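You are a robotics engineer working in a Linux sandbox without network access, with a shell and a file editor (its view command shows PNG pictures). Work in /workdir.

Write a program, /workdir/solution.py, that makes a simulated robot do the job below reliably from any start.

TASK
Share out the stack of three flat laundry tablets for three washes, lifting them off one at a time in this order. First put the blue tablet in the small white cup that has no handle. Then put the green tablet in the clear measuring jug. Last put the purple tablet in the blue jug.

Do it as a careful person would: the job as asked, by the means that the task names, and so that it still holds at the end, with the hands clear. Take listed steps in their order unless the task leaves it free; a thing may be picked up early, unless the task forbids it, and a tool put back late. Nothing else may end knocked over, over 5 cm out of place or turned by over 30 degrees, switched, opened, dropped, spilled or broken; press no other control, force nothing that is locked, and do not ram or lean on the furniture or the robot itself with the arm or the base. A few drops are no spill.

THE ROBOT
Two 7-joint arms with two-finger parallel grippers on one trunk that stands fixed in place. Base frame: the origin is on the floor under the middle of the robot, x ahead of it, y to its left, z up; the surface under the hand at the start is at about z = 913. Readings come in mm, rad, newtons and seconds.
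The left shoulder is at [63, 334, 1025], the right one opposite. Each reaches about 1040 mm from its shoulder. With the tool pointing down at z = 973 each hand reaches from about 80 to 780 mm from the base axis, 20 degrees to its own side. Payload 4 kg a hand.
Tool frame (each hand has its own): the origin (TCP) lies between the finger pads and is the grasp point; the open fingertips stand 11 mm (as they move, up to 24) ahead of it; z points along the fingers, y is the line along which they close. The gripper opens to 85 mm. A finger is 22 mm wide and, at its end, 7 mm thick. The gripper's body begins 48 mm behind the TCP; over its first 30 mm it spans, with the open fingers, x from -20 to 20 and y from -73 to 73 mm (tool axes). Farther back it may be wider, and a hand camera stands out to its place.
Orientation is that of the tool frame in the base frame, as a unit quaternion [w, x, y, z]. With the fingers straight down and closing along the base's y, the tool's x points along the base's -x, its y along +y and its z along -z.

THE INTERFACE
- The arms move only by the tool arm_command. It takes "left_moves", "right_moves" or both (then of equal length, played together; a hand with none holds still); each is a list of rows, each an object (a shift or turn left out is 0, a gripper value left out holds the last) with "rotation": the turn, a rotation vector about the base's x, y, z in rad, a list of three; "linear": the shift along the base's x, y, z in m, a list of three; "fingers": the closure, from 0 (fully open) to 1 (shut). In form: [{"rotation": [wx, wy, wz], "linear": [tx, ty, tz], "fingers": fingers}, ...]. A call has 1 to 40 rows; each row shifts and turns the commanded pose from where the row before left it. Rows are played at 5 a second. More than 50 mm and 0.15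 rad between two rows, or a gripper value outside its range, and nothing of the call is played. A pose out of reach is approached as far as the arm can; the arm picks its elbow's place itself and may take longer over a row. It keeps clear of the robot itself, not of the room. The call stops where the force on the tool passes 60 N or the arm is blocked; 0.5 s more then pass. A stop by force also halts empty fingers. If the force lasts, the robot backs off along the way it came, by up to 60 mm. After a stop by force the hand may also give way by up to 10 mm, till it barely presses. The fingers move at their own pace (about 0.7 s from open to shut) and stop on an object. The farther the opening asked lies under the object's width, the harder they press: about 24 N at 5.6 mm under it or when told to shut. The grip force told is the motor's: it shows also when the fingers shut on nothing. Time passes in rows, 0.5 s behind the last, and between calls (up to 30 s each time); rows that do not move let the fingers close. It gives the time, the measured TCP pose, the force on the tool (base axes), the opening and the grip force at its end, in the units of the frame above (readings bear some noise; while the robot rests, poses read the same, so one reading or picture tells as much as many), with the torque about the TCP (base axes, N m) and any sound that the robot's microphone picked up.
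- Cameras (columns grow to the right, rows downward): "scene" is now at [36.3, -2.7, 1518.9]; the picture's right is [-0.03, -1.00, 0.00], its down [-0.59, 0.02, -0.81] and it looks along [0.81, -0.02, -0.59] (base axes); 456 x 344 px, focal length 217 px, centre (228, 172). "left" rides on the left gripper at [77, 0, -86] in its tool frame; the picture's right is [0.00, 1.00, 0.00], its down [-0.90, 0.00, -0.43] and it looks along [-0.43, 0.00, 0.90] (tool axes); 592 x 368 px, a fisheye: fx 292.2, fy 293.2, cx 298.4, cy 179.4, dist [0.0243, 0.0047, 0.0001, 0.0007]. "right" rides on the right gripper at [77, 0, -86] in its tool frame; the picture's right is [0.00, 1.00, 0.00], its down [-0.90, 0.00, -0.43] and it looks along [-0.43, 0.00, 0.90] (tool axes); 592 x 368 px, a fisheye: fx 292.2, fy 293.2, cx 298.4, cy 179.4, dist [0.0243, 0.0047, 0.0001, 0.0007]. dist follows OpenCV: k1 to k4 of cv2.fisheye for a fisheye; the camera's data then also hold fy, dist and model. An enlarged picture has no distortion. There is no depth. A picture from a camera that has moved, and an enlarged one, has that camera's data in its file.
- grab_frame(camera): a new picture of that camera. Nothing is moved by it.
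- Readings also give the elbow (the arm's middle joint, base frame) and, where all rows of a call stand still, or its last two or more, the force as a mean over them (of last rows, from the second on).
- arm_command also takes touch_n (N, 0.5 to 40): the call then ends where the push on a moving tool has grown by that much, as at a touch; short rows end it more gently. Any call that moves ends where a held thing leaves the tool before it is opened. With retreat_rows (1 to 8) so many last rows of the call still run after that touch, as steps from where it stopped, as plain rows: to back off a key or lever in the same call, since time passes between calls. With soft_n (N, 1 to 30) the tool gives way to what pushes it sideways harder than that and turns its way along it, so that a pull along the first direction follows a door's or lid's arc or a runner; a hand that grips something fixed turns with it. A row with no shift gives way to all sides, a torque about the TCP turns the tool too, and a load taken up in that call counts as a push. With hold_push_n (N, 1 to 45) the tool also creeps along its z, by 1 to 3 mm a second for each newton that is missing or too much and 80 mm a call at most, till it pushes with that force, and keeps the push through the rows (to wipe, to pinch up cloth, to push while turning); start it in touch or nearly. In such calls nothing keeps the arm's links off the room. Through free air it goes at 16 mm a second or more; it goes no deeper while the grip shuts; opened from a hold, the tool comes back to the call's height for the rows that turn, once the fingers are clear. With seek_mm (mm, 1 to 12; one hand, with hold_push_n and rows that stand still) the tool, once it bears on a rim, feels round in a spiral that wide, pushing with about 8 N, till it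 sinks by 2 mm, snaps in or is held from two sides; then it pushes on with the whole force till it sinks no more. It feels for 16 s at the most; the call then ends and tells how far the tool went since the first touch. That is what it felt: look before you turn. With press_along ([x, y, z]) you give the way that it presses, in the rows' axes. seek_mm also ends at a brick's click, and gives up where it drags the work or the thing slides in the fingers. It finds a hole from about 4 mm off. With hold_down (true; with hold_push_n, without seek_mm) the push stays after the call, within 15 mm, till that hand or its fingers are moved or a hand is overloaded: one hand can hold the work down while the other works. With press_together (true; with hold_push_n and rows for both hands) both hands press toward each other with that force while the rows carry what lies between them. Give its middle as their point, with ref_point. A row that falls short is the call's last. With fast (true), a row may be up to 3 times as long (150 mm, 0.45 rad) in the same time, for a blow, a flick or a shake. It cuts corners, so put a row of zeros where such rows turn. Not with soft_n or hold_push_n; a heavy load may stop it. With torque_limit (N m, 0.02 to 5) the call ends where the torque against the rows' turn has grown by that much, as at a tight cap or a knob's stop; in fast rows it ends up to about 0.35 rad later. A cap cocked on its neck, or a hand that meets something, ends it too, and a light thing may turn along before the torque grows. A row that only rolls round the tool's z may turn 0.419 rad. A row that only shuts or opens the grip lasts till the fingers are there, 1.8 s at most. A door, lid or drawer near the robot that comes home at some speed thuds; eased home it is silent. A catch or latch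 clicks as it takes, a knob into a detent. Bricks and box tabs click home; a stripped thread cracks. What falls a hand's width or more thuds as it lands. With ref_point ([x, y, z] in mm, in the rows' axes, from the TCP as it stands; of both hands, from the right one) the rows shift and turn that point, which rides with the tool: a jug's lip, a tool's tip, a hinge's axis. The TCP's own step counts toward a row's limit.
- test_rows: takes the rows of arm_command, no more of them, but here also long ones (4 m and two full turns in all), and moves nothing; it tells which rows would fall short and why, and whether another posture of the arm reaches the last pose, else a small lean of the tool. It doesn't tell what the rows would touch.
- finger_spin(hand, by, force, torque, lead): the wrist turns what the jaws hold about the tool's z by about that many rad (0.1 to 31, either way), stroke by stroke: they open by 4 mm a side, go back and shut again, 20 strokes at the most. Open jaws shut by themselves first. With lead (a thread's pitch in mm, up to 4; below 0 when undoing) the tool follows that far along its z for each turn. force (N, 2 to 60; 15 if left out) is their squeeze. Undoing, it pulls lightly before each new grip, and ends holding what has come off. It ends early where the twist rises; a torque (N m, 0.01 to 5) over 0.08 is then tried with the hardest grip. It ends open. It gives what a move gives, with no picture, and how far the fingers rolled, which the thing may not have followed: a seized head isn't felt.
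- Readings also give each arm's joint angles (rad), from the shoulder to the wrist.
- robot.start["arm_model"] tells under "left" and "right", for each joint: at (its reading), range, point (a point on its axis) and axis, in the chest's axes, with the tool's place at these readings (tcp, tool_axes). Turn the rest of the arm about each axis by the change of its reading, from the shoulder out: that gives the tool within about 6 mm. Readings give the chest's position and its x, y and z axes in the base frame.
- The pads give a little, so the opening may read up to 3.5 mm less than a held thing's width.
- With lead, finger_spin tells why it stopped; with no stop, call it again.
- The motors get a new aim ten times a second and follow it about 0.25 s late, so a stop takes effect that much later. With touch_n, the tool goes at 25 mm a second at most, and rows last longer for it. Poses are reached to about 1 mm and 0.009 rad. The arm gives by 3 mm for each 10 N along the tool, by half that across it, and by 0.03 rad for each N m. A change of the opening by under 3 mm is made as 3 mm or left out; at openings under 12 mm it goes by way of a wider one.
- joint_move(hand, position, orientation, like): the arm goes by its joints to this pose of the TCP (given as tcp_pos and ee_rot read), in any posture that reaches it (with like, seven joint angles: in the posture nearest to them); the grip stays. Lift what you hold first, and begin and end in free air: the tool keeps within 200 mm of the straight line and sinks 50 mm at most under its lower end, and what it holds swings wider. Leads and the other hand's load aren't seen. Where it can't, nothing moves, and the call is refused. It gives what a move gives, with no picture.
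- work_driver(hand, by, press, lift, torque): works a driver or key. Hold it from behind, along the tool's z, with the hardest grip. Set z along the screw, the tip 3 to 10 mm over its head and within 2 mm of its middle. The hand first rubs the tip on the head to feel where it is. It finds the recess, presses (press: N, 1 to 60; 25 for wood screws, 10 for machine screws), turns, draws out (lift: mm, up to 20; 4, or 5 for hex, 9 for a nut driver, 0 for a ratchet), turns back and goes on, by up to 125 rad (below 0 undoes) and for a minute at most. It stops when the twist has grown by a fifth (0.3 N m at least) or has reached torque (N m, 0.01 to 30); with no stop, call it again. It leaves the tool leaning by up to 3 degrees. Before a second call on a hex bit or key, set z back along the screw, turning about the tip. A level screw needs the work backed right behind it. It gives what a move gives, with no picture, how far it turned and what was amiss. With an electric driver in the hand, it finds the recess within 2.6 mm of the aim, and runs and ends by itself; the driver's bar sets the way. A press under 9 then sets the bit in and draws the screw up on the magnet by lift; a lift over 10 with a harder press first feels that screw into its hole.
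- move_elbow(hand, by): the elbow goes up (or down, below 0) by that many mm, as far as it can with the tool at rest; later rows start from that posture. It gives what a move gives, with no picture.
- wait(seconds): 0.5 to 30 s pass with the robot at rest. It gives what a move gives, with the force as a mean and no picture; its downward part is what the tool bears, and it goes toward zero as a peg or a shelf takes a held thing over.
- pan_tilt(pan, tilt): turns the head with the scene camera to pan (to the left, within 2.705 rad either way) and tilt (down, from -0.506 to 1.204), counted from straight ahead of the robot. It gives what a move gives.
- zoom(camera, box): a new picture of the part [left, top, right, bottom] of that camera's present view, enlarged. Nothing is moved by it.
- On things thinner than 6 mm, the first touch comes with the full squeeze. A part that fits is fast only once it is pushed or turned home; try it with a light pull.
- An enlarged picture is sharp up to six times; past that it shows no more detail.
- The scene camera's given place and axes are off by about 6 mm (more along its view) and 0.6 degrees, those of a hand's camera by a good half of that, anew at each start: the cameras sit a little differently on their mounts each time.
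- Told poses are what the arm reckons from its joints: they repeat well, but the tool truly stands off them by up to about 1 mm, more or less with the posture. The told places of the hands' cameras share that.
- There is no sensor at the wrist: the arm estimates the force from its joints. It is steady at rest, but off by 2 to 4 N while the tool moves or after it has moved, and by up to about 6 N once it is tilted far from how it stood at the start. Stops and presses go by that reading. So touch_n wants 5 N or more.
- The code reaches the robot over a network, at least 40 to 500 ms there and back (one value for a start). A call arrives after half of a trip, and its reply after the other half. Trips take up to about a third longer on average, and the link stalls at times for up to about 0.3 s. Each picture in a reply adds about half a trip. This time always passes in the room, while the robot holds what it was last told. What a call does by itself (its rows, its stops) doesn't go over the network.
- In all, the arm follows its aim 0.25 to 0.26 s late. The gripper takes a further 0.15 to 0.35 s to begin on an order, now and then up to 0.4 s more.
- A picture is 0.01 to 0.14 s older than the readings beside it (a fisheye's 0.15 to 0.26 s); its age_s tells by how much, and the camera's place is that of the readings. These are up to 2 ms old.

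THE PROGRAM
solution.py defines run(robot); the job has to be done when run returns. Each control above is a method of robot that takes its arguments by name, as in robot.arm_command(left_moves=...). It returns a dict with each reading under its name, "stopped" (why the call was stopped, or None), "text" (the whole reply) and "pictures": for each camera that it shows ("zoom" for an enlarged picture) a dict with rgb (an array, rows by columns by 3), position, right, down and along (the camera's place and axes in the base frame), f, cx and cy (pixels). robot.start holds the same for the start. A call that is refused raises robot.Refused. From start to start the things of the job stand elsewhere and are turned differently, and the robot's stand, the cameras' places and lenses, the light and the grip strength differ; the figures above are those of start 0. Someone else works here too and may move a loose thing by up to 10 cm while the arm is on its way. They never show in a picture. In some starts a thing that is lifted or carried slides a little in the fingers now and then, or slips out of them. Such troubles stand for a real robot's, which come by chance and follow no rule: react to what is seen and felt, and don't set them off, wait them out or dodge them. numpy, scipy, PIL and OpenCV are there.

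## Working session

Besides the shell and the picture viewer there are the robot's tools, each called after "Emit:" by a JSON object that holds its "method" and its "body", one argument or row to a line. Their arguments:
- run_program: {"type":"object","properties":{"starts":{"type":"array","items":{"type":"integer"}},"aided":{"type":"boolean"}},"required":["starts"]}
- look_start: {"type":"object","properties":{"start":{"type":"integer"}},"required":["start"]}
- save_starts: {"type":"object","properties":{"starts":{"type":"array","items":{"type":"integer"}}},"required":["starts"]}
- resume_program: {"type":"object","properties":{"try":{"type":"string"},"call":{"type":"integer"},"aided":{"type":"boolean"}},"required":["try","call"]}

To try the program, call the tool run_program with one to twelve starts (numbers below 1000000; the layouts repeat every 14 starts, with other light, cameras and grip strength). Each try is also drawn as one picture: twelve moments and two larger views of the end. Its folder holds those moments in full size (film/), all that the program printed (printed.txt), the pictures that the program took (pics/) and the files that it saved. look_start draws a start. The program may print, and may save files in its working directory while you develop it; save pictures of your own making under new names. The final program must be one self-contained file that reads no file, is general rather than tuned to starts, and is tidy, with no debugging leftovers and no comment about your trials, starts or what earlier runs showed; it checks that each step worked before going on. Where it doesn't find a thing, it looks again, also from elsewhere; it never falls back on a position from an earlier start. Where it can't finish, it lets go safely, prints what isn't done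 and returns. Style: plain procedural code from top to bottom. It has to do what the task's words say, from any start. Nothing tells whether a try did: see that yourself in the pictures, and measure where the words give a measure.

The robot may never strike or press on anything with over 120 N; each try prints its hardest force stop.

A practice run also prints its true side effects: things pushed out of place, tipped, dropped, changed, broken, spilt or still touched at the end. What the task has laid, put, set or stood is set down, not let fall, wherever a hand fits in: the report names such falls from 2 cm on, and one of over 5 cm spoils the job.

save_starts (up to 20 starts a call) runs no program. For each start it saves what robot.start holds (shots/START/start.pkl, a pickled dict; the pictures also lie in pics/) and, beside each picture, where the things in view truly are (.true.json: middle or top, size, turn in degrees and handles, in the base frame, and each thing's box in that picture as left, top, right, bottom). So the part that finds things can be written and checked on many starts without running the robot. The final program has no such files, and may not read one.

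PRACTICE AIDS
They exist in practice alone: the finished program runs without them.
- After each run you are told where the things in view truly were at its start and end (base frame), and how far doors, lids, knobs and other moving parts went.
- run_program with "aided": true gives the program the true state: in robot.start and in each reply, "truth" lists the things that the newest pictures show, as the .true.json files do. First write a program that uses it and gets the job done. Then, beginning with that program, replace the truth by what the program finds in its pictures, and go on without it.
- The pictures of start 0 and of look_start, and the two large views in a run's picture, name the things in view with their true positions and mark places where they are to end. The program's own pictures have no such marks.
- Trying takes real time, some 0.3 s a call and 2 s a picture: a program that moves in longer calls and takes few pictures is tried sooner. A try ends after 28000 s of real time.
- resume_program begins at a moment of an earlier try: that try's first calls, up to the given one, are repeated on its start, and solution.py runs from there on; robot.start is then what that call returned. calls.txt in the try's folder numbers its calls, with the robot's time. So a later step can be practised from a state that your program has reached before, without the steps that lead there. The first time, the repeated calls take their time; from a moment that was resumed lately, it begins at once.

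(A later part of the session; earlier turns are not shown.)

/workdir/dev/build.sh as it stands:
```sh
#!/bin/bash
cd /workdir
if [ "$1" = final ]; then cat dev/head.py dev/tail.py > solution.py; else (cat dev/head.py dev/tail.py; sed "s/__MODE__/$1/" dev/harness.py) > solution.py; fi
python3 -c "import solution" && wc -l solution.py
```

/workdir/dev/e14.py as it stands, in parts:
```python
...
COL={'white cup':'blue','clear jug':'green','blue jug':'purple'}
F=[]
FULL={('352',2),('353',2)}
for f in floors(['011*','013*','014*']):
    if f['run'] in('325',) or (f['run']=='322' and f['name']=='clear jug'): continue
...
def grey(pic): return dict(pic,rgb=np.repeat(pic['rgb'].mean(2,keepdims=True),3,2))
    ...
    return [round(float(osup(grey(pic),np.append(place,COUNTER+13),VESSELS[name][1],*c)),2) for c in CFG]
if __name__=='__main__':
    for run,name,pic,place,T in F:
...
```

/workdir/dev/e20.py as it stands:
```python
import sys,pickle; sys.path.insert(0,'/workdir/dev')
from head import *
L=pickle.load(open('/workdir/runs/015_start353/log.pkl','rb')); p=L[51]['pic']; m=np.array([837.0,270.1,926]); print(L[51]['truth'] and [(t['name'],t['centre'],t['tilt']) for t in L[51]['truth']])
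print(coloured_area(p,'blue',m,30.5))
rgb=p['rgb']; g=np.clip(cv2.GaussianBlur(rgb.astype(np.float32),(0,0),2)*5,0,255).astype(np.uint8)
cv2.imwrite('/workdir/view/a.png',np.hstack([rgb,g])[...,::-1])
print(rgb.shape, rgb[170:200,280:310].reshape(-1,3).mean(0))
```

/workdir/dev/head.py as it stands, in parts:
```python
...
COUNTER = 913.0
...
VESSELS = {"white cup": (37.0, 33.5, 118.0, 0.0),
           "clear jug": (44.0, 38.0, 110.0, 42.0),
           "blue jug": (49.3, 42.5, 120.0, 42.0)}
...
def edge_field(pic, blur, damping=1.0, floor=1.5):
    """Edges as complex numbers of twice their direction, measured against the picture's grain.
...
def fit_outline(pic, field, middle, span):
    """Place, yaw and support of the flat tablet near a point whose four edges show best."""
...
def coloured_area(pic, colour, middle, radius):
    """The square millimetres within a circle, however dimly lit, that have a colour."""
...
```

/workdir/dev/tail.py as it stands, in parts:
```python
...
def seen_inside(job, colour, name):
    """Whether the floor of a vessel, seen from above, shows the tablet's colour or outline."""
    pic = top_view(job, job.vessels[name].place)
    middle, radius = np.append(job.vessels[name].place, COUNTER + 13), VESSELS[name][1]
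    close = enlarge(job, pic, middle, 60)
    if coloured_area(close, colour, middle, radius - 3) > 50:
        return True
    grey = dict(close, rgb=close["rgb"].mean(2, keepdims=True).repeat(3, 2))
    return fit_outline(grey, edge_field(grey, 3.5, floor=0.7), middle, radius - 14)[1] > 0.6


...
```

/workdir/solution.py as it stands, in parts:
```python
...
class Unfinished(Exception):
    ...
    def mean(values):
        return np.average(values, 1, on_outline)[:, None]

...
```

View /workdir/view/a.png

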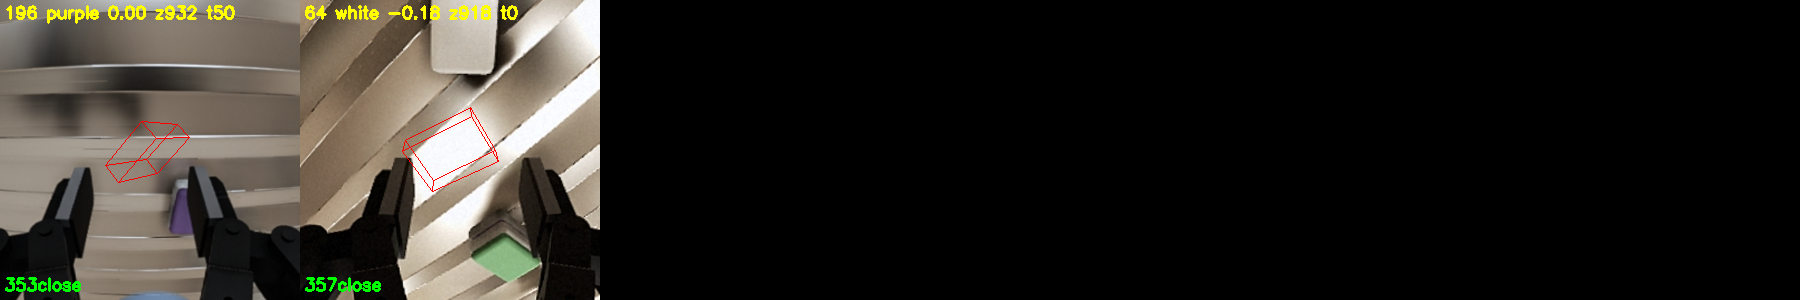

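```bash
cd /workdir/dev && sed -i "s/t\['tilt'\]/t.get('tilt')/; s/t\['centre'\]/t.get('centre')/" e20.py && python3 e20.py
```

```text
[('laundry tablet', [827.0, 272.0, 922.0], 180), ('dosing cup', [834.0, 272.0, 972.0], 0), ('laundry tablet', [530.0, 70.0, 929.0], 0), ('measuring jug', [793.0, -122.0, 968.0], 0), ('laundry tablet', [530.0, 70.0, 918.0], 0), ('catch jug', [728.0, 101.0, 973.0], 0), ('stain remover trigger', [858.0, 436.0, 1166.0], None), ('cold tap handle', [774.0, 340.0, 1038.0], None), ('stain remover spray bottle', [862.0, 405.0, 1058.0], 0), ('sink plug', [738.0, 298.0, 925.0], 0), ('hot tap handle', [774.0, 538.0, 1038.0], None)]
0
(592, 592, 3) [95.80222222 98.38777778 99.57222222]
```

View /workdir/view/a.png

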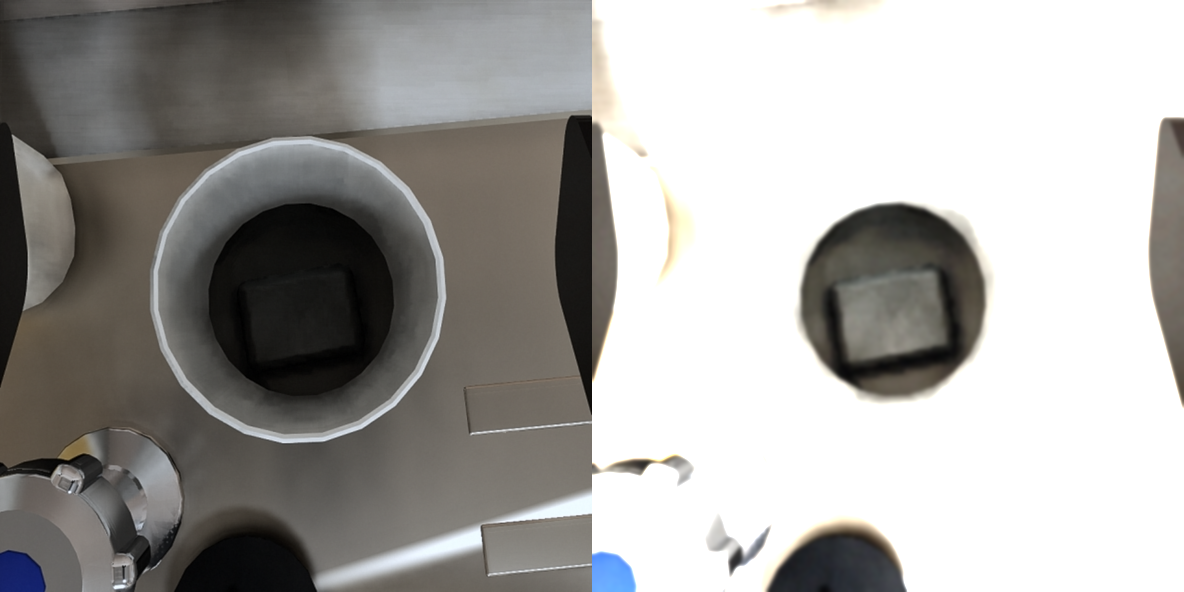

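```bash
cd /workdir/dev && sed -i "s/floors(\['011\*','013\*','014\*'\])/floors(['011*','013*','014*','015*'])/" e14.py && cat > e21.py <<'E'
from e14 import *
CFG=[('lin',3.5,0.7),('log',3.5,0.7),('log',2.5,0.7),('log',2.5,1.5),('log',3.5,1.5),('log',3.5,3),('log',2.5,3),('sqrt',3.5,0.7),('sqrt',2.5,1.5)]
def job(i):
    run,name,pic,place,T=F[i]; m=np.append(place,COUNTER+13); r=VESSELS[name][1]; g=grey(pic)
    if coloured_area(pic,COL[name],m,r-3)>50: return None
    G=dict(lin=g,log=dict(g,rgb=45*np.log(g['rgb']+3)),sqrt=dict(g,rgb=16*np.sqrt(g['rgb'])))
    return [round(float(fit_outline(G[k],edge_field(G[k],b,floor=fl),m,r-14)[1]),2) for k,b,fl in CFG]
if __name__=='__main__':
    R=Pool(2).map(job,range(len(F))); print(len(F))
    for k,c in enumerate(CFG):
        S=[(r[k],f[0],f[1][:2],f[4]) for r,f in zip(R,F) if r]
        print(c,'full',sorted(s[:3] for s in S if s[3])[:4],'\n   empty',sorted((s[:3] for s in S if not s[3]),reverse=True)[:5])
E
time python3 e21.py
```

```text
137
('lin', 3.5, 0.7) full [(0.55, '353', 'wh'), (0.67, '352', 'wh'), (0.72, '324', 'wh'), (0.84, '351', 'wh')] 
   empty [(0.54, '332', 'cl'), (0.48, '357', 'bl'), (0.48, '350', 'bl'), (0.47, '352', 'cl'), (0.46, '335', 'bl')]
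('log', 3.5, 0.7) full [(0.86, '351', 'wh'), (0.87, '353', 'wh'), (0.88, '350', 'cl'), (0.89, '324', 'wh')] 
   empty [(0.56, '355', 'wh'), (0.55, '356', 'wh'), (0.55, '340', 'wh'), (0.55, '330', 'wh'), (0.54, '339', 'wh')]
('log', 2.5, 0.7) full [(0.86, '351', 'wh'), (0.9, '324', 'wh'), (0.9, '350', 'cl'), (0.9, '353', 'wh')] 
   empty [(0.6, '357', 'bl'), (0.6, '324', 'wh'), (0.58, '340', 'wh'), (0.57, '351', 'wh'), (0.57, '321', 'wh')]
('log', 2.5, 1.5) full [(0.86, '351', 'wh'), (0.88, '324', 'wh'), (0.89, '350', 'cl'), (0.89, '353', 'wh')] 
   empty [(0.55, '357', 'bl'), (0.54, '340', 'wh'), (0.54, '330', 'wh'), (0.53, '324', 'wh'), (0.52, '321', 'wh')]
('log', 3.5, 1.5) full [(0.85, '353', 'wh'), (0.87, '350', 'cl'), (0.87, '351', 'wh'), (0.88, '324', 'wh')] 
   empty [(0.52, '355', 'wh'), (0.51, '330', 'wh'), (0.5, '321', 'wh'), (0.49, '340', 'wh'), (0.49, '339', 'wh')]
('log', 3.5, 3) full [(0.82, '353', 'wh'), (0.86, '324', 'wh'), (0.86, '350', 'cl'), (0.86, '351', 'wh')] 
   empty [(0.46, '355', 'wh'), (0.46, '321', 'wh'), (0.45, '330', 'wh'), (0.43, '340', 'wh'), (0.43, '336', 'wh')]
('log', 2.5, 3) full [(0.85, '351', 'wh'), (0.87, '350', 'cl'), (0.87, '353', 'wh'), (0.89, '354', 'wh')] 
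   empty [(0.48, '357', 'bl'), (0.48, '340', 'wh'), (0.48, '330', 'wh'), (0.46, '321', 'wh'), (0.45, '357', 'wh')]
('sqrt', 3.5, 0.7) full [(0.83, '353', 'wh'), (0.86, '324', 'wh'), (0.86, '351', 'wh'), (0.88, '350', 'cl')] 
   empty [(0.54, '332', 'cl'), (0.5, '355', 'wh'), (0.5, '330', 'wh'), (0.5, '321', 'wh'), (0.49, '350', 'bl')]
('sqrt', 2.5, 1.5) full [(0.84, '351', 'wh'), (0.84, '353', 'wh'), (0.88, '324', 'wh'), (0.89, '354', 'wh')] 
   empty [(0.54, '357', 'bl'), (0.46, '340', 'wh'), (0.46, '335', 'wh'), (0.46, '335', 'bl'), (0.46, '321', 'wh')]
real	1m59.863s
user	3m23.970s
sys	0m22.869s
```

```bash
cd /workdir && python3 - <<'E'
p='dev/tail.py'; s=open(p).read()
a='''    grey = dict(close, rgb=close["rgb"].mean(2, keepdims=True).repeat(3, 2))
    return fit_outline(grey, edge_field(grey, 3.5, floor=0.7), middle, radius - 14)[1] > 0.6
'''
b='''    grey = dict(close, rgb=45 * np.log(close["rgb"].mean(2, keepdims=True) + 3).repeat(3, 2))
    return fit_outline(grey, edge_field(grey, 2.5, floor=3), middle, radius - 14)[1] > 0.68
'''
assert a in s; open(p,'w').write(s.replace(a,b))
E
dev/build.sh final; awk 'length>100' solution.py; python3 - <<'E'
import ast,re
s=open('/workdir/solution.py').read(); t=ast.parse(s)
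names=[n.name for n in t.body if isinstance(n,(ast.FunctionDef,ast.ClassDef))]+[x.id for n in t.body if isinstance(n,ast.Assign) for x in n.targets]+[a.asname or a.name for n in t.body if isinstance(n,(ast.Import,ast.ImportFrom)) for a in n.names]
print('used once:',[n for n in names if len(re.findall(r'\b'+n+r'\b',s))<2])
E
```

```text
848 solution.py
used once: ['run']
```

Emit:
{"method": "run_program", "body": {
  "starts": [1000,1001,1002,1003,1004,1005,1006]
}}

```text
start 1000: the program ran to its end; ended at 134 s after 126 calls; force stops 0; side effects: none; picture: runs/016_start1000/film.png
truly, at the start (base frame, mm): laundry tablet middle [480.0, 20.0, 940.0], turned 180.0 degrees; dosing cup middle [586.0, 203.0, 972.0], turned 161.0 degrees; laundry tablet middle [480.0, 20.0, 929.0], turned -180.0 degrees; measuring jug middle [555.0, -168.0, 968.0], turned 145.0 degrees; laundry tablet middle [480.0, 20.0, 918.0], turned -180.0 degrees; catch jug middle [688.0, -342.0, 973.0], turned 133.0 degrees; cold tap handle middle [724.0, 290.0, 1038.0], turned to 0.0 degrees (shut 0.0, open 180.0)
truly, at the end (base frame, mm): laundry tablet middle [591.0, 204.0, 922.0], turned 175.0 degrees; dosing cup middle [587.0, 204.0, 972.0], turned 160.0 degrees; laundry tablet middle [567.0, -176.0, 922.0], turned -173.0 degrees; measuring jug middle [555.0, -168.0, 968.0], turned 145.0 degrees; laundry tablet middle [704.0, -354.0, 922.0], turned 170.0 degrees; catch jug middle [688.0, -342.0, 973.0], turned 133.0 degrees
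truly, parts that move: cold tap handle turns from 0 (shut) to 180 (open) degrees: 0 at the start, 0 to 0 on the way, 0 at the end; detergent drawer slides from 0 (shut) to 150 (open) mm: 0 at the start, 0 to 0 on the way, 0 at the end; washer spin speed button slides from 0 (shut) to 3 (open) mm: -0 at the start, -0 to -0 on the way, -0 at the end; washer extra rinse button slides from 0 (shut) to 3 (open) mm: -0 at the start, -0 to -0 on the way, -0 at the end; stain remover trigger turns from 0 (shut) to 24 (open) degrees: -0 at the start, -0 to -0 on the way, -0 at the end; hot tap handle turns from 0 (shut) to 180 (open) degrees: 0 at the start, 0 to 0 on the way, 0 at the end
The blue tablet is in the white cup.
The green tablet is in the clear jug.
The purple tablet is in the blue jug.

start 1001: the program ran to its end; ended at 151 s after 120 calls; force stops 0; side effects: none; picture: runs/016_start1001/film.png
truly, at the start (base frame, mm): laundry tablet middle [480.0, 20.0, 940.0], turned 180.0 degrees; dosing cup middle [671.0, 103.0, 972.0], turned 26.0 degrees; laundry tablet middle [480.0, 20.0, 929.0], turned 180.0 degrees; measuring jug middle [735.0, -56.0, 968.0], turned -78.0 degrees; laundry tablet middle [480.0, 20.0, 918.0], turned 180.0 degrees; catch jug middle [660.0, -298.0, 973.0], turned -20.0 degrees; cold tap handle middle [724.0, 290.0, 1038.0], turned to 0.0 degrees (shut 0.0, open 180.0)
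truly, at the end (base frame, mm): laundry tablet middle [674.0, 106.0, 922.0], turned 151.0 degrees; dosing cup middle [671.0, 103.0, 972.0], turned 26.0 degrees; laundry tablet middle [740.0, -40.0, 922.0], turned 113.0 degrees; measuring jug middle [735.0, -56.0, 968.0], turned -78.0 degrees; laundry tablet middle [634.0, -279.0, 922.0], turned -67.0 degrees; catch jug middle [660.0, -298.0, 973.0], turned -20.0 degrees
truly, parts that move: cold tap handle turns from 0 (shut) to 180 (open) degrees: 0 at the start, 0 to 0 on the way, 0 at the end; detergent drawer slides from 0 (shut) to 150 (open) mm: 0 at the start, 0 to 0 on the way, 0 at the end; washer spin speed button slides from 0 (shut) to 3 (open) mm: -0 at the start, -0 to -0 on the way, -0 at the end; washer extra rinse button slides from 0 (shut) to 3 (open) mm: -0 at the start, -0 to -0 on the way, -0 at the end; stain remover trigger turns from 0 (shut) to 24 (open) degrees: -0 at the start, -0 to -0 on the way, -0 at the end; hot tap handle turns from 0 (shut) to 180 (open) degrees: 0 at the start, 0 to 0 on the way, 0 at the end
The blue tablet is in the white cup.
The green tablet is in the clear jug.
The purple tablet is in the blue jug.

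start 1002: the program ran to its end; ended at 151 s after 117 calls; force stops 0; side effects: none; picture: runs/016_start1002/film.png
truly, at the start (base frame, mm): laundry tablet middle [480.0, 20.0, 940.0], turned 180.0 degrees; dosing cup middle [637.0, 140.0, 972.0], turned 135.0 degrees; laundry tablet middle [480.0, 20.0, 929.0], turned 180.0 degrees; measuring jug middle [762.0, -11.0, 968.0], turned 4.0 degrees; laundry tablet middle [480.0, 20.0, 918.0], turned 180.0 degrees; catch jug middle [590.0, -138.0, 973.0], turned 118.0 degrees
truly, at the end (base frame, mm): laundry tablet middle [638.0, 137.0, 922.0], turned 172.0 degrees; dosing cup middle [637.0, 140.0, 972.0], turned 135.0 degrees; laundry tablet middle [750.0, -20.0, 922.0], turned 140.0 degrees; measuring jug middle [762.0, -10.0, 968.0], turned 4.0 degrees; laundry tablet middle [609.0, -152.0, 922.0], turned -162.0 degrees; catch jug middle [590.0, -138.0, 973.0], turned 118.0 degrees
truly, parts that move: cold tap handle turns from 0 (shut) to 180 (open) degrees: 0 at the start, 0 to 0 on the way, 0 at the end; detergent drawer slides from 0 (shut) to 150 (open) mm: 0 at the start, 0 to 0 on the way, 0 at the end; washer spin speed button slides from 0 (shut) to 3 (open) mm: -0 at the start, -0 to -0 on the way, -0 at the end; washer extra rinse button slides from 0 (shut) to 3 (open) mm: -0 at the start, -0 to -0 on the way, -0 at the end; stain remover trigger turns from 0 (shut) to 24 (open) degrees: -0 at the start, -0 to -0 on the way, -0 at the end; hot tap handle turns from 0 (shut) to 180 (open) degrees: 0 at the start, 0 to 0 on the way, 0 at the end
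The blue tablet is in the white cup.
The green tablet is in the clear jug.
The purple tablet is in the blue jug.

start 1003: the program ran to its end; ended at 214 s after 123 calls; force stops 0; side effects: none; picture: runs/016_start1003/film.png
truly, at the start (base frame, mm): laundry tablet middle [480.0, 70.0, 940.0], turned 180.0 degrees; dosing cup middle [779.0, 255.0, 972.0], turned 93.0 degrees; laundry tablet middle [480.0, 70.0, 929.0], turned 180.0 degrees; measuring jug middle [743.0, -73.0, 968.0], turned 168.0 degrees; laundry tablet middle [480.0, 70.0, 918.0], turned 180.0 degrees; catch jug middle [498.0, -313.0, 973.0], turned -33.0 degrees
truly, at the end (base frame, mm): laundry tablet middle [780.0, 249.0, 922.0], turned 144.0 degrees; dosing cup middle [778.0, 254.0, 972.0], turned 87.0 degrees; laundry tablet middle [766.0, -77.0, 937.0], turned 111.0 degrees; measuring jug middle [744.0, -73.0, 968.0], turned 168.0 degrees; laundry tablet middle [486.0, -302.0, 922.0], turned 169.0 degrees; catch jug middle [498.0, -313.0, 973.0], turned -33.0 degrees
truly, parts that move: cold tap handle turns from 0 (shut) to 180 (open) degrees: 0 at the start, 0 to 0 on the way, 0 at the end; detergent drawer slides from 0 (shut) to 150 (open) mm: 0 at the start, 0 to 0 on the way, 0 at the end; washer spin speed button slides from 0 (shut) to 3 (open) mm: -0 at the start, -0 to -0 on the way, -0 at the end; washer extra rinse button slides from 0 (shut) to 3 (open) mm: -0 at the start, -0 to -0 on the way, -0 at the end; stain remover trigger turns from 0 (shut) to 24 (open) degrees: -0 at the start, -0 to -0 on the way, -0 at the end; hot tap handle turns from 0 (shut) to 180 (open) degrees: 0 at the start, 0 to 0 on the way, 0 at the end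; washer start button slides from 0 (shut) to 3 (open) mm: -0 at the start, -0 to -0 on the way, -0 at the end; washer programme dial turns from 0 (shut) to 300 (open) degrees: 0 at the start, 0 to 0 on the way, 0 at the end
The blue tablet is in the white cup.
The green tablet is in the clear jug.
The purple tablet is in the blue jug.

start 1004: the program ran to its end; ended at 335 s after 236 calls; force stops 0; side effects: none; picture: runs/016_start1004/film.png
truly, at the start (base frame, mm): laundry tablet middle [480.0, -180.0, 940.0], turned 180.0 degrees; dosing cup middle [710.0, 168.0, 972.0], turned 55.0 degrees; laundry tablet middle [480.0, -180.0, 929.0], turned 180.0 degrees; measuring jug middle [670.0, -252.0, 968.0], turned 134.0 degrees; laundry tablet middle [480.0, -180.0, 918.0], turned 180.0 degrees; catch jug middle [429.0, -322.0, 973.0], turned 150.0 degrees; cold tap handle middle [724.0, 90.0, 1038.0], turned to 0.0 degrees (shut 0.0, open 180.0); sink plug middle [688.0, 48.0, 925.0], turned -150.0 degrees
truly, at the end (base frame, mm): laundry tablet middle [712.0, 162.0, 922.0], turned 176.0 degrees; dosing cup middle [710.0, 168.0, 972.0], turned 55.0 degrees; laundry tablet middle [696.0, -271.0, 932.0], turned -2.0 degrees; measuring jug middle [671.0, -252.0, 968.0], turned 134.0 degrees; laundry tablet middle [457.0, -338.0, 932.0], turned 86.0 degrees; catch jug middle [429.0, -322.0, 973.0], turned 150.0 degrees
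truly, parts that move: cold tap handle turns from 0 (shut) to 180 (open) degrees: 0 at the start, 0 to 0 on the way, 0 at the end; detergent drawer slides from 0 (shut) to 150 (open) mm: 0 at the start, 0 to 0 on the way, 0 at the end; washer spin speed button slides from 0 (shut) to 3 (open) mm: -0 at the start, -0 to -0 on the way, -0 at the end; washer extra rinse button slides from 0 (shut) to 3 (open) mm: -0 at the start, -0 to -0 on the way, -0 at the end; stain remover trigger turns from 0 (shut) to 24 (open) degrees: -0 at the start, -0 to -0 on the way, -0 at the end; hot tap handle turns from 0 (shut) to 180 (open) degrees: 0 at the start, 0 to 0 on the way, 0 at the end; washer start button slides from 0 (shut) to 3 (open) mm: -0 at the start, -0 to -0 on the way, -0 at the end
The tablet has slipped out of the fingers.
The blue tablet is in the white cup.
The tablet has slipped out of the fingers.
The tablet has slipped out of the fingers.
The green tablet is in the clear jug.
The purple tablet is in the blue jug.

start 1005: the program ran to its end; ended at 142 s after 108 calls; force stops 0; side effects: none; picture: runs/016_start1005/film.png
truly, at the start (base frame, mm): laundry tablet middle [480.0, 20.0, 940.0], turned 180.0 degrees; dosing cup middle [780.0, 166.0, 972.0], turned -1.0 degrees; laundry tablet middle [480.0, 20.0, 929.0], turned 180.0 degrees; measuring jug middle [651.0, 130.0, 968.0], turned -171.0 degrees; laundry tablet middle [480.0, 20.0, 918.0], turned 180.0 degrees; catch jug middle [766.0, -176.0, 973.0], turned 9.0 degrees; cold tap handle middle [724.0, 290.0, 1038.0], turned to 0.0 degrees (shut 0.0, open 180.0)
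truly, at the end (base frame, mm): laundry tablet middle [783.0, 168.0, 922.0], turned -145.0 degrees; dosing cup middle [780.0, 165.0, 972.0], turned 3.0 degrees; laundry tablet middle [673.0, 130.0, 922.0], turned 163.0 degrees; measuring jug middle [651.0, 130.0, 968.0], turned -171.0 degrees; laundry tablet middle [761.0, -178.0, 922.0], turned -171.0 degrees; catch jug middle [766.0, -176.0, 973.0], turned 9.0 degrees
truly, parts that move: cold tap handle turns from 0 (shut) to 180 (open) degrees: 0 at the start, 0 to 0 on the way, 0 at the end; detergent drawer slides from 0 (shut) to 150 (open) mm: 0 at the start, 0 to 0 on the way, 0 at the end; washer spin speed button slides from 0 (shut) to 3 (open) mm: -0 at the start, -0 to -0 on the way, -0 at the end; washer extra rinse button slides from 0 (shut) to 3 (open) mm: -0 at the start, -0 to -0 on the way, -0 at the end; stain remover trigger turns from 0 (shut) to 24 (open) degrees: -0 at the start, -0 to -0 on the way, -0 at the end; hot tap handle turns from 0 (shut) to 180 (open) degrees: 0 at the start, 0 to 0 on the way, 0 at the end
The blue tablet is in the white cup.
The green tablet is in the clear jug.
The purple tablet is in the blue jug.

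start 1006: the program ran to its end; ended at 178 s after 159 calls; force stops 0; side effects: none; picture: runs/016_start1006/film.png
truly, at the start (base frame, mm): laundry tablet middle [480.0, -30.0, 940.0], turned 180.0 degrees; dosing cup middle [703.0, 300.0, 972.0], turned -170.0 degrees; laundry tablet middle [480.0, -30.0, 929.0], turned 180.0 degrees; measuring jug middle [768.0, -19.0, 968.0], turned -39.0 degrees; laundry tablet middle [480.0, -30.0, 918.0], turned 180.0 degrees; catch jug middle [488.0, -389.0, 973.0], turned 156.0 degrees; cold tap handle middle [724.0, 240.0, 1038.0], turned to 0.0 degrees (shut 0.0, open 180.0)
truly, at the end (base frame, mm): laundry tablet middle [698.0, 301.0, 922.0], turned -168.0 degrees; dosing cup middle [703.0, 300.0, 972.0], turned -170.0 degrees; laundry tablet middle [767.0, 1.0, 922.0], turned 18.0 degrees; measuring jug middle [778.0, -16.0, 968.0], turned -45.0 degrees; laundry tablet middle [510.0, -394.0, 922.0], turned 164.0 degrees; catch jug middle [488.0, -389.0, 973.0], turned 156.0 degrees
truly, parts that move: cold tap handle turns from 0 (shut) to 180 (open) degrees: 0 at the start, 0 to 0 on the way, -0 at the end; detergent drawer slides from 0 (shut) to 150 (open) mm: 0 at the start, 0 to 0 on the way, 0 at the end; washer spin speed button slides from 0 (shut) to 3 (open) mm: -0 at the start, -0 to -0 on the way, -0 at the end; washer extra rinse button slides from 0 (shut) to 3 (open) mm: -0 at the start, -0 to -0 on the way, -0 at the end; stain remover trigger turns from 0 (shut) to 24 (open) degrees: -0 at the start, -0 to -0 on the way, -0 at the end; hot tap handle turns from 0 (shut) to 180 (open) degrees: 0 at the start, 0 to 0 on the way, 0 at the end; washer start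 button slides from 0 (shut) to 3 (open) mm: -0 at the start, -0 to -0 on the way, -0 at the end; washer programme dial turns from 0 (shut) to 300 (open) degrees: 0 at the start, 0 to 0 on the way, 0 at the end
The blue tablet is in the white cup.
The tablet has slipped out of the fingers.
The tablet has slipped out of the fingers.
The green tablet is in the clear jug.
The purple tablet is in the blue jug.
```

View /workdir/runs/016_start1004/film.png

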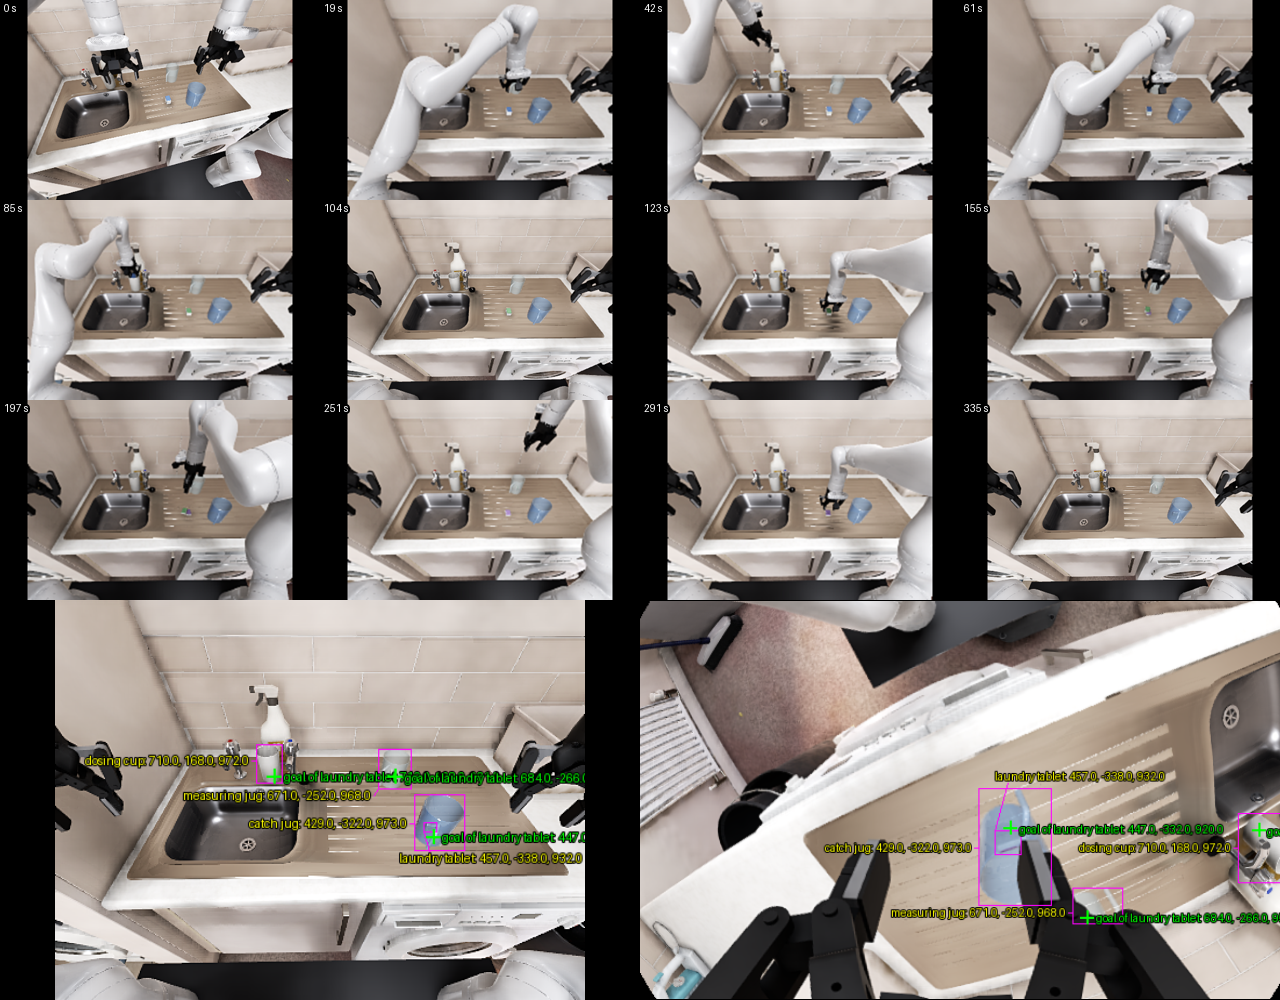

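View /workdir/runs/016_start1006/film.png

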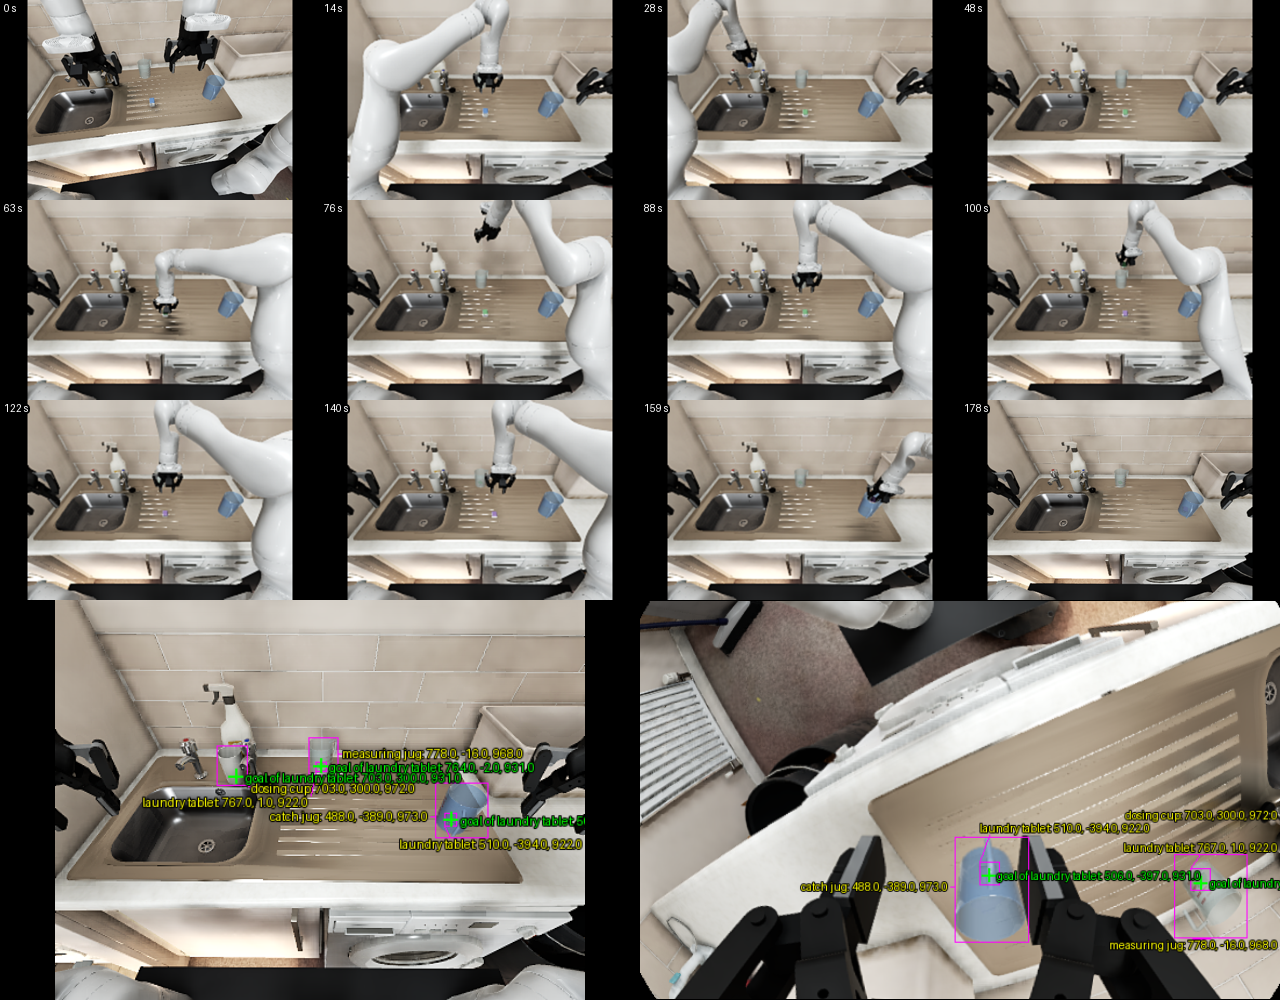

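```bash
cd /workdir && ls runs/016_start1006 runs/016_start1006/pics | head -30; cut -c1-170 runs/016_start1006/calls.txt | sed -n 55,125p
```

```text
runs/016_start1006:
calls.txt
film
film.png
pics
printed.txt
solution.py

runs/016_start1006/pics:
000_left.json
000_left.png
000_right.json
000_right.png
000_scene.json
000_scene.png
005_scene.json
005_scene.png
006_zoom.json
006_zoom.png
007_zoom.json
007_zoom.png
008_zoom.json
008_zoom.png
009_zoom.json
009_zoom.png
010_zoom.json
010_zoom.png
011_zoom.json
011_zoom.png
012_zoom.json
55 60.6 s grab_frame
56 62.8 s arm_command
57 62.9 s grab_frame
58 64.4 s arm_command
59 66.0 s arm_command
60 67.7 s arm_command
61 69.8 s arm_command
62 75.7 s arm_command
63 75.8 s grab_frame
64 75.9 s zoom
65 80.9 s arm_command
66 80.9 s grab_frame
67 81.0 s zoom
68 81.1 s zoom
69 82.2 s zoom
70 82.4 s zoom
71 82.6 s zoom
72 82.7 s zoom
73 83.9 s zoom
74 84.4 s zoom
75 87.5 s arm_command
76 87.6 s grab_frame
77 87.7 s zoom
78 89.9 s arm_command
79 89.9 s grab_frame
80 91.0 s arm_command
81 91.0 s grab_frame
82 93.5 s arm_command
83 93.6 s grab_frame
84 95.0 s arm_command
85 96.3 s arm_command
86 97.9 s arm_command
87 100.2 s arm_command
88 100.3 s grab_frame
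89 102.3 s arm_command
90 103.1 s arm_command
91 103.8 s arm_command
92 105.4 s arm_command
93 110.8 s arm_command
94 110.9 s grab_frame
95 111.0 s zoom
96 115.6 s arm_command
97 115.7 s grab_frame
98 115.7 s zoom
99 115.8 s zoom
100 116.9 s zoom
101 117.1 s zoom
102 117.3 s zoom
103 117.5 s zoom
104 118.7 s zoom
105 119.2 s zoom
106 122.3 s arm_command
107 122.4 s grab_frame
108 122.5 s zoom
109 124.7 s arm_command
110 124.7 s grab_frame
111 125.8 s arm_command
112 125.8 s grab_frame
113 127.7 s arm_command
114 129.1 s arm_command
115 130.5 s arm_command
116 132.6 s arm_command
117 132.7 s grab_frame
118 132.8 s zoom
119 132.9 s zoom
120 134.0 s zoom
121 134.2 s zoom
122 134.4 s zoom
123 134.6 s zoom
124 135.9 s zoom
125 136.4 s zoom
```

Emit:
{"method": "run_program", "body": {
  "starts": [1007,1008,1009,1010,1011,1012,1013]
}}

```text
start 1007: the program ran to its end; ended at 181 s after 148 calls; force stops 0; side effects: none; picture: runs/017_start1007/film.png
truly, at the start (base frame, mm): laundry tablet middle [530.0, 20.0, 940.0], turned 180.0 degrees; dosing cup middle [648.0, 149.0, 972.0], turned 72.0 degrees; laundry tablet middle [530.0, 20.0, 929.0], turned 180.0 degrees; measuring jug middle [826.0, 93.0, 968.0], turned -111.0 degrees; laundry tablet middle [530.0, 20.0, 918.0], turned 180.0 degrees; catch jug middle [674.0, -166.0, 973.0], turned -138.0 degrees
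truly, at the end (base frame, mm): dosing cup middle [650.0, 149.0, 972.0], turned 70.0 degrees; laundry tablet middle [832.0, 122.0, 922.0], turned 175.0 degrees; measuring jug middle [827.0, 91.0, 968.0], turned -111.0 degrees; laundry tablet middle [697.0, -150.0, 922.0], turned -168.0 degrees; catch jug middle [674.0, -165.0, 973.0], turned -138.0 degrees
truly, parts that move: cold tap handle turns from 0 (shut) to 180 (open) degrees: 0 at the start, 0 to 0 on the way, 0 at the end; detergent drawer slides from 0 (shut) to 150 (open) mm: 0 at the start, 0 to 0 on the way, 0 at the end; washer spin speed button slides from 0 (shut) to 3 (open) mm: -0 at the start, -0 to -0 on the way, -0 at the end; washer extra rinse button slides from 0 (shut) to 3 (open) mm: -0 at the start, -0 to -0 on the way, -0 at the end; stain remover trigger turns from 0 (shut) to 24 (open) degrees: -0 at the start, -0 to -0 on the way, -0 at the end; hot tap handle turns from 0 (shut) to 180 (open) degrees: 0 at the start, 0 to 0 on the way, 0 at the end
The tablet has slipped out of the fingers.
The blue tablet is in the white cup.
The green tablet is in the clear jug.
The purple tablet is in the blue jug.

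start 1008: the program ran to its end; ended at 160 s after 108 calls; force stops 0; side effects: none; picture: runs/017_start1008/film.png
truly, at the start (base frame, mm): laundry tablet middle [530.0, 20.0, 940.0], turned 180.0 degrees; dosing cup middle [850.0, 248.0, 972.0], turned 180.0 degrees; laundry tablet middle [530.0, 20.0, 929.0], turned 180.0 degrees; measuring jug middle [771.0, 10.0, 968.0], turned -154.0 degrees; laundry tablet middle [530.0, 20.0, 918.0], turned 180.0 degrees; catch jug middle [789.0, -205.0, 973.0], turned -36.0 degrees
truly, at the end (base frame, mm): dosing cup middle [845.0, 249.0, 972.0], turned 179.0 degrees; laundry tablet middle [795.0, 24.0, 922.0], turned -147.0 degrees; measuring jug middle [772.0, 9.0, 968.0], turned -154.0 degrees; laundry tablet middle [777.0, -192.0, 937.0], turned 154.0 degrees; catch jug middle [789.0, -205.0, 973.0], turned -36.0 degrees
truly, parts that move: cold tap handle turns from 0 (shut) to 180 (open) degrees: 0 at the start, 0 to 0 on the way, 0 at the end; detergent drawer slides from 0 (shut) to 150 (open) mm: 0 at the start, 0 to 0 on the way, 0 at the end; washer spin speed button slides from 0 (shut) to 3 (open) mm: -0 at the start, -0 to -0 on the way, -0 at the end; washer extra rinse button slides from 0 (shut) to 3 (open) mm: -0 at the start, -0 to -0 on the way, -0 at the end; stain remover trigger turns from 0 (shut) to 24 (open) degrees: -0 at the start, -0 to -0 on the way, -0 at the end; hot tap handle turns from 0 (shut) to 180 (open) degrees: 0 at the start, 0 to 0 on the way, 0 at the end
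The blue tablet is in the white cup.
The green tablet is in the clear jug.
The purple tablet is in the blue jug.

start 1009: the program ran to its end; ended at 148 s after 122 calls; force stops 0; side effects: none; picture: runs/017_start1009/film.png
truly, at the start (base frame, mm): laundry tablet middle [480.0, 20.0, 940.0], turned 180.0 degrees; dosing cup middle [576.0, 209.0, 972.0], turned -77.0 degrees; laundry tablet middle [480.0, 20.0, 929.0], turned 180.0 degrees; measuring jug middle [707.0, 79.0, 968.0], turned 90.0 degrees; laundry tablet middle [480.0, 20.0, 918.0], turned 180.0 degrees; catch jug middle [686.0, -308.0, 973.0], turned -65.0 degrees; cold tap handle middle [724.0, 290.0, 1038.0], turned to 0.0 degrees (shut 0.0, open 180.0)
truly, at the end (base frame, mm): laundry tablet middle [574.0, 206.0, 922.0], turned 174.0 degrees; dosing cup middle [577.0, 208.0, 972.0], turned -76.0 degrees; laundry tablet middle [716.0, 54.0, 922.0], turned 173.0 degrees; measuring jug middle [706.0, 79.0, 968.0], turned 91.0 degrees; laundry tablet middle [690.0, -290.0, 922.0], turned 180.0 degrees; catch jug middle [687.0, -308.0, 973.0], turned -65.0 degrees
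truly, parts that move: cold tap handle turns from 0 (shut) to 180 (open) degrees: 0 at the start, 0 to 0 on the way, 0 at the end; detergent drawer slides from 0 (shut) to 150 (open) mm: 0 at the start, 0 to 0 on the way, 0 at the end; hot tap handle turns from 0 (shut) to 180 (open) degrees: 0 at the start, 0 to 0 on the way, 0 at the end; stain remover trigger turns from 0 (shut) to 24 (open) degrees: -0 at the start, -0 to -0 on the way, -0 at the end
The blue tablet is in the white cup.
The green tablet is in the clear jug.
The purple tablet is in the blue jug.

start 1010: the program ran to its end; ended at 173 s after 139 calls; force stops 0; side effects: none; picture: runs/017_start1010/film.png
truly, at the start (base frame, mm): laundry tablet middle [480.0, 20.0, 940.0], turned 180.0 degrees; dosing cup middle [779.0, 35.0, 972.0], turned 80.0 degrees; laundry tablet middle [480.0, 20.0, 929.0], turned 180.0 degrees; measuring jug middle [552.0, 156.0, 968.0], turned 175.0 degrees; laundry tablet middle [480.0, 20.0, 918.0], turned 180.0 degrees; catch jug middle [568.0, -319.0, 973.0], turned 39.0 degrees; cold tap handle middle [724.0, 290.0, 1038.0], turned to 0.0 degrees (shut 0.0, open 180.0)
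truly, at the end (base frame, mm): dosing cup middle [782.0, 33.0, 972.0], turned 83.0 degrees; laundry tablet middle [574.0, 151.0, 922.0], turned 171.0 degrees; measuring jug middle [552.0, 156.0, 968.0], turned 175.0 degrees; laundry tablet middle [561.0, -327.0, 922.0], turned 157.0 degrees; catch jug middle [568.0, -319.0, 973.0], turned 39.0 degrees
truly, parts that move: cold tap handle turns from 0 (shut) to 180 (open) degrees: 0 at the start, 0 to 0 on the way, 0 at the end; detergent drawer slides from 0 (shut) to 150 (open) mm: 0 at the start, 0 to 0 on the way, 0 at the end; washer spin speed button slides from 0 (shut) to 3 (open) mm: -0 at the start, -0 to -0 on the way, -0 at the end; washer extra rinse button slides from 0 (shut) to 3 (open) mm: -0 at the start, -0 to -0 on the way, -0 at the end; stain remover trigger turns from 0 (shut) to 24 (open) degrees: -0 at the start, -0 to -0 on the way, -0 at the end; hot tap handle turns from 0 (shut) to 180 (open) degrees: 0 at the start, 0 to 0 on the way, 0 at the end
The blue tablet is in the white cup.
The green tablet is in the clear jug.
The purple tablet is in the blue jug.

start 1011: the program ran to its end; ended at 161 s after 125 calls; force stops 0; side effects: none; picture: runs/017_start1011/film.png
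truly, at the start (base frame, mm): laundry tablet middle [530.0, 70.0, 940.0], turned 180.0 degrees; dosing cup middle [835.0, 272.0, 972.0], turned -68.0 degrees; laundry tablet middle [530.0, 70.0, 929.0], turned 180.0 degrees; measuring jug middle [791.0, -121.0, 968.0], turned 129.0 degrees; laundry tablet middle [530.0, 70.0, 918.0], turned 180.0 degrees; catch jug middle [728.0, 101.0, 973.0], turned 110.0 degrees
truly, at the end (base frame, mm): dosing cup middle [837.0, 271.0, 972.0], turned -64.0 degrees; laundry tablet middle [806.0, -145.0, 932.0], turned 128.0 degrees; measuring jug middle [792.0, -121.0, 968.0], turned 129.0 degrees; laundry tablet middle [752.0, 76.0, 937.0], turned -139.0 degrees; catch jug middle [728.0, 101.0, 973.0], turned 110.0 degrees
truly, parts that move: cold tap handle turns from 0 (shut) to 180 (open) degrees: 0 at the start, 0 to 0 on the way, 0 at the end; detergent drawer slides from 0 (shut) to 150 (open) mm: 0 at the start, 0 to 0 on the way, 0 at the end; washer spin speed button slides from 0 (shut) to 3 (open) mm: -0 at the start, -0 to -0 on the way, -0 at the end; washer extra rinse button slides from 0 (shut) to 3 (open) mm: -0 at the start, -0 to -0 on the way, -0 at the end; stain remover trigger turns from 0 (shut) to 24 (open) degrees: -0 at the start, -0 to -0 on the way, -0 at the end; hot tap handle turns from 0 (shut) to 180 (open) degrees: 0 at the start, 0 to 0 on the way, 0 at the end
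The blue tablet is in the white cup.
The green tablet is in the clear jug.
The purple tablet is in the blue jug.

start 1012: the program ran to its end; ended at 134 s after 114 calls; force stops 0; side effects: none; picture: runs/017_start1012/film.png
truly, at the start (base frame, mm): laundry tablet middle [530.0, 20.0, 940.0], turned 180.0 degrees; dosing cup middle [658.0, 135.0, 972.0], turned 52.0 degrees; laundry tablet middle [530.0, 20.0, 929.0], turned 180.0 degrees; measuring jug middle [684.0, -33.0, 968.0], turned -152.0 degrees; laundry tablet middle [530.0, 20.0, 918.0], turned 180.0 degrees; catch jug middle [820.0, -209.0, 973.0], turned 164.0 degrees
truly, at the end (base frame, mm): laundry tablet middle [661.0, 137.0, 922.0], turned 152.0 degrees; dosing cup middle [658.0, 135.0, 972.0], turned 52.0 degrees; laundry tablet middle [711.0, -16.0, 922.0], turned -161.0 degrees; measuring jug middle [685.0, -33.0, 968.0], turned -152.0 degrees; laundry tablet middle [847.0, -224.0, 922.0], turned 127.0 degrees; catch jug middle [820.0, -208.0, 973.0], turned 165.0 degrees
truly, parts that move: cold tap handle turns from 0 (shut) to 180 (open) degrees: 0 at the start, 0 to 0 on the way, 0 at the end; detergent drawer slides from 0 (shut) to 150 (open) mm: 0 at the start, 0 to 0 on the way, 0 at the end; washer spin speed button slides from 0 (shut) to 3 (open) mm: -0 at the start, -0 to -0 on the way, -0 at the end; washer extra rinse button slides from 0 (shut) to 3 (open) mm: -0 at the start, -0 to -0 on the way, -0 at the end; hot tap handle turns from 0 (shut) to 180 (open) degrees: 0 at the start, 0 to 0 on the way, 0 at the end; stain remover trigger turns from 0 (shut) to 24 (open) degrees: -0 at the start, -0 to -0 on the way, -0 at the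 end
The blue tablet is in the white cup.
The green tablet is in the clear jug.
The purple tablet is in the blue jug.

start 1013: the program ran to its end; ended at 133 s after 120 calls; force stops 0; side effects: none; picture: runs/017_start1013/film.png
truly, at the start (base frame, mm): laundry tablet middle [480.0, 70.0, 940.0], turned 180.0 degrees; dosing cup middle [642.0, 202.0, 972.0], turned 93.0 degrees; laundry tablet middle [480.0, 70.0, 929.0], turned 180.0 degrees; measuring jug middle [739.0, -90.0, 968.0], turned 45.0 degrees; laundry tablet middle [480.0, 70.0, 918.0], turned 180.0 degrees; catch jug middle [366.0, -248.0, 973.0], turned 81.0 degrees
truly, at the end (base frame, mm): laundry tablet middle [641.0, 199.0, 922.0], turned 177.0 degrees; dosing cup middle [642.0, 202.0, 972.0], turned 93.0 degrees; laundry tablet middle [733.0, -108.0, 922.0], turned 92.0 degrees; measuring jug middle [739.0, -90.0, 968.0], turned 45.0 degrees; laundry tablet middle [365.0, -265.0, 922.0], turned -178.0 degrees; catch jug middle [366.0, -248.0, 973.0], turned 81.0 degrees
truly, parts that move: cold tap handle turns from 0 (shut) to 180 (open) degrees: 0 at the start, 0 to 0 on the way, 0 at the end; detergent drawer slides from 0 (shut) to 150 (open) mm: 0 at the start, 0 to 0 on the way, 0 at the end; washer spin speed button slides from 0 (shut) to 3 (open) mm: -0 at the start, -0 to -0 on the way, -0 at the end; washer extra rinse button slides from 0 (shut) to 3 (open) mm: -0 at the start, -0 to -0 on the way, -0 at the end; stain remover trigger turns from 0 (shut) to 24 (open) degrees: -0 at the start, -0 to -0 on the way, -0 at the end; hot tap handle turns from 0 (shut) to 180 (open) degrees: 0 at the start, 0 to 0 on the way, 0 at the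 end; washer programme dial turns from 0 (shut) to 300 (open) degrees: 0 at the start, 0 to 0 on the way, 0 at the end; washer start button slides from 0 (shut) to 3 (open) mm: -0 at the start, -0 to -0 on the way, -0 at the end
The blue tablet is in the white cup.
The green tablet is in the clear jug.
The purple tablet is in the blue jug.
```

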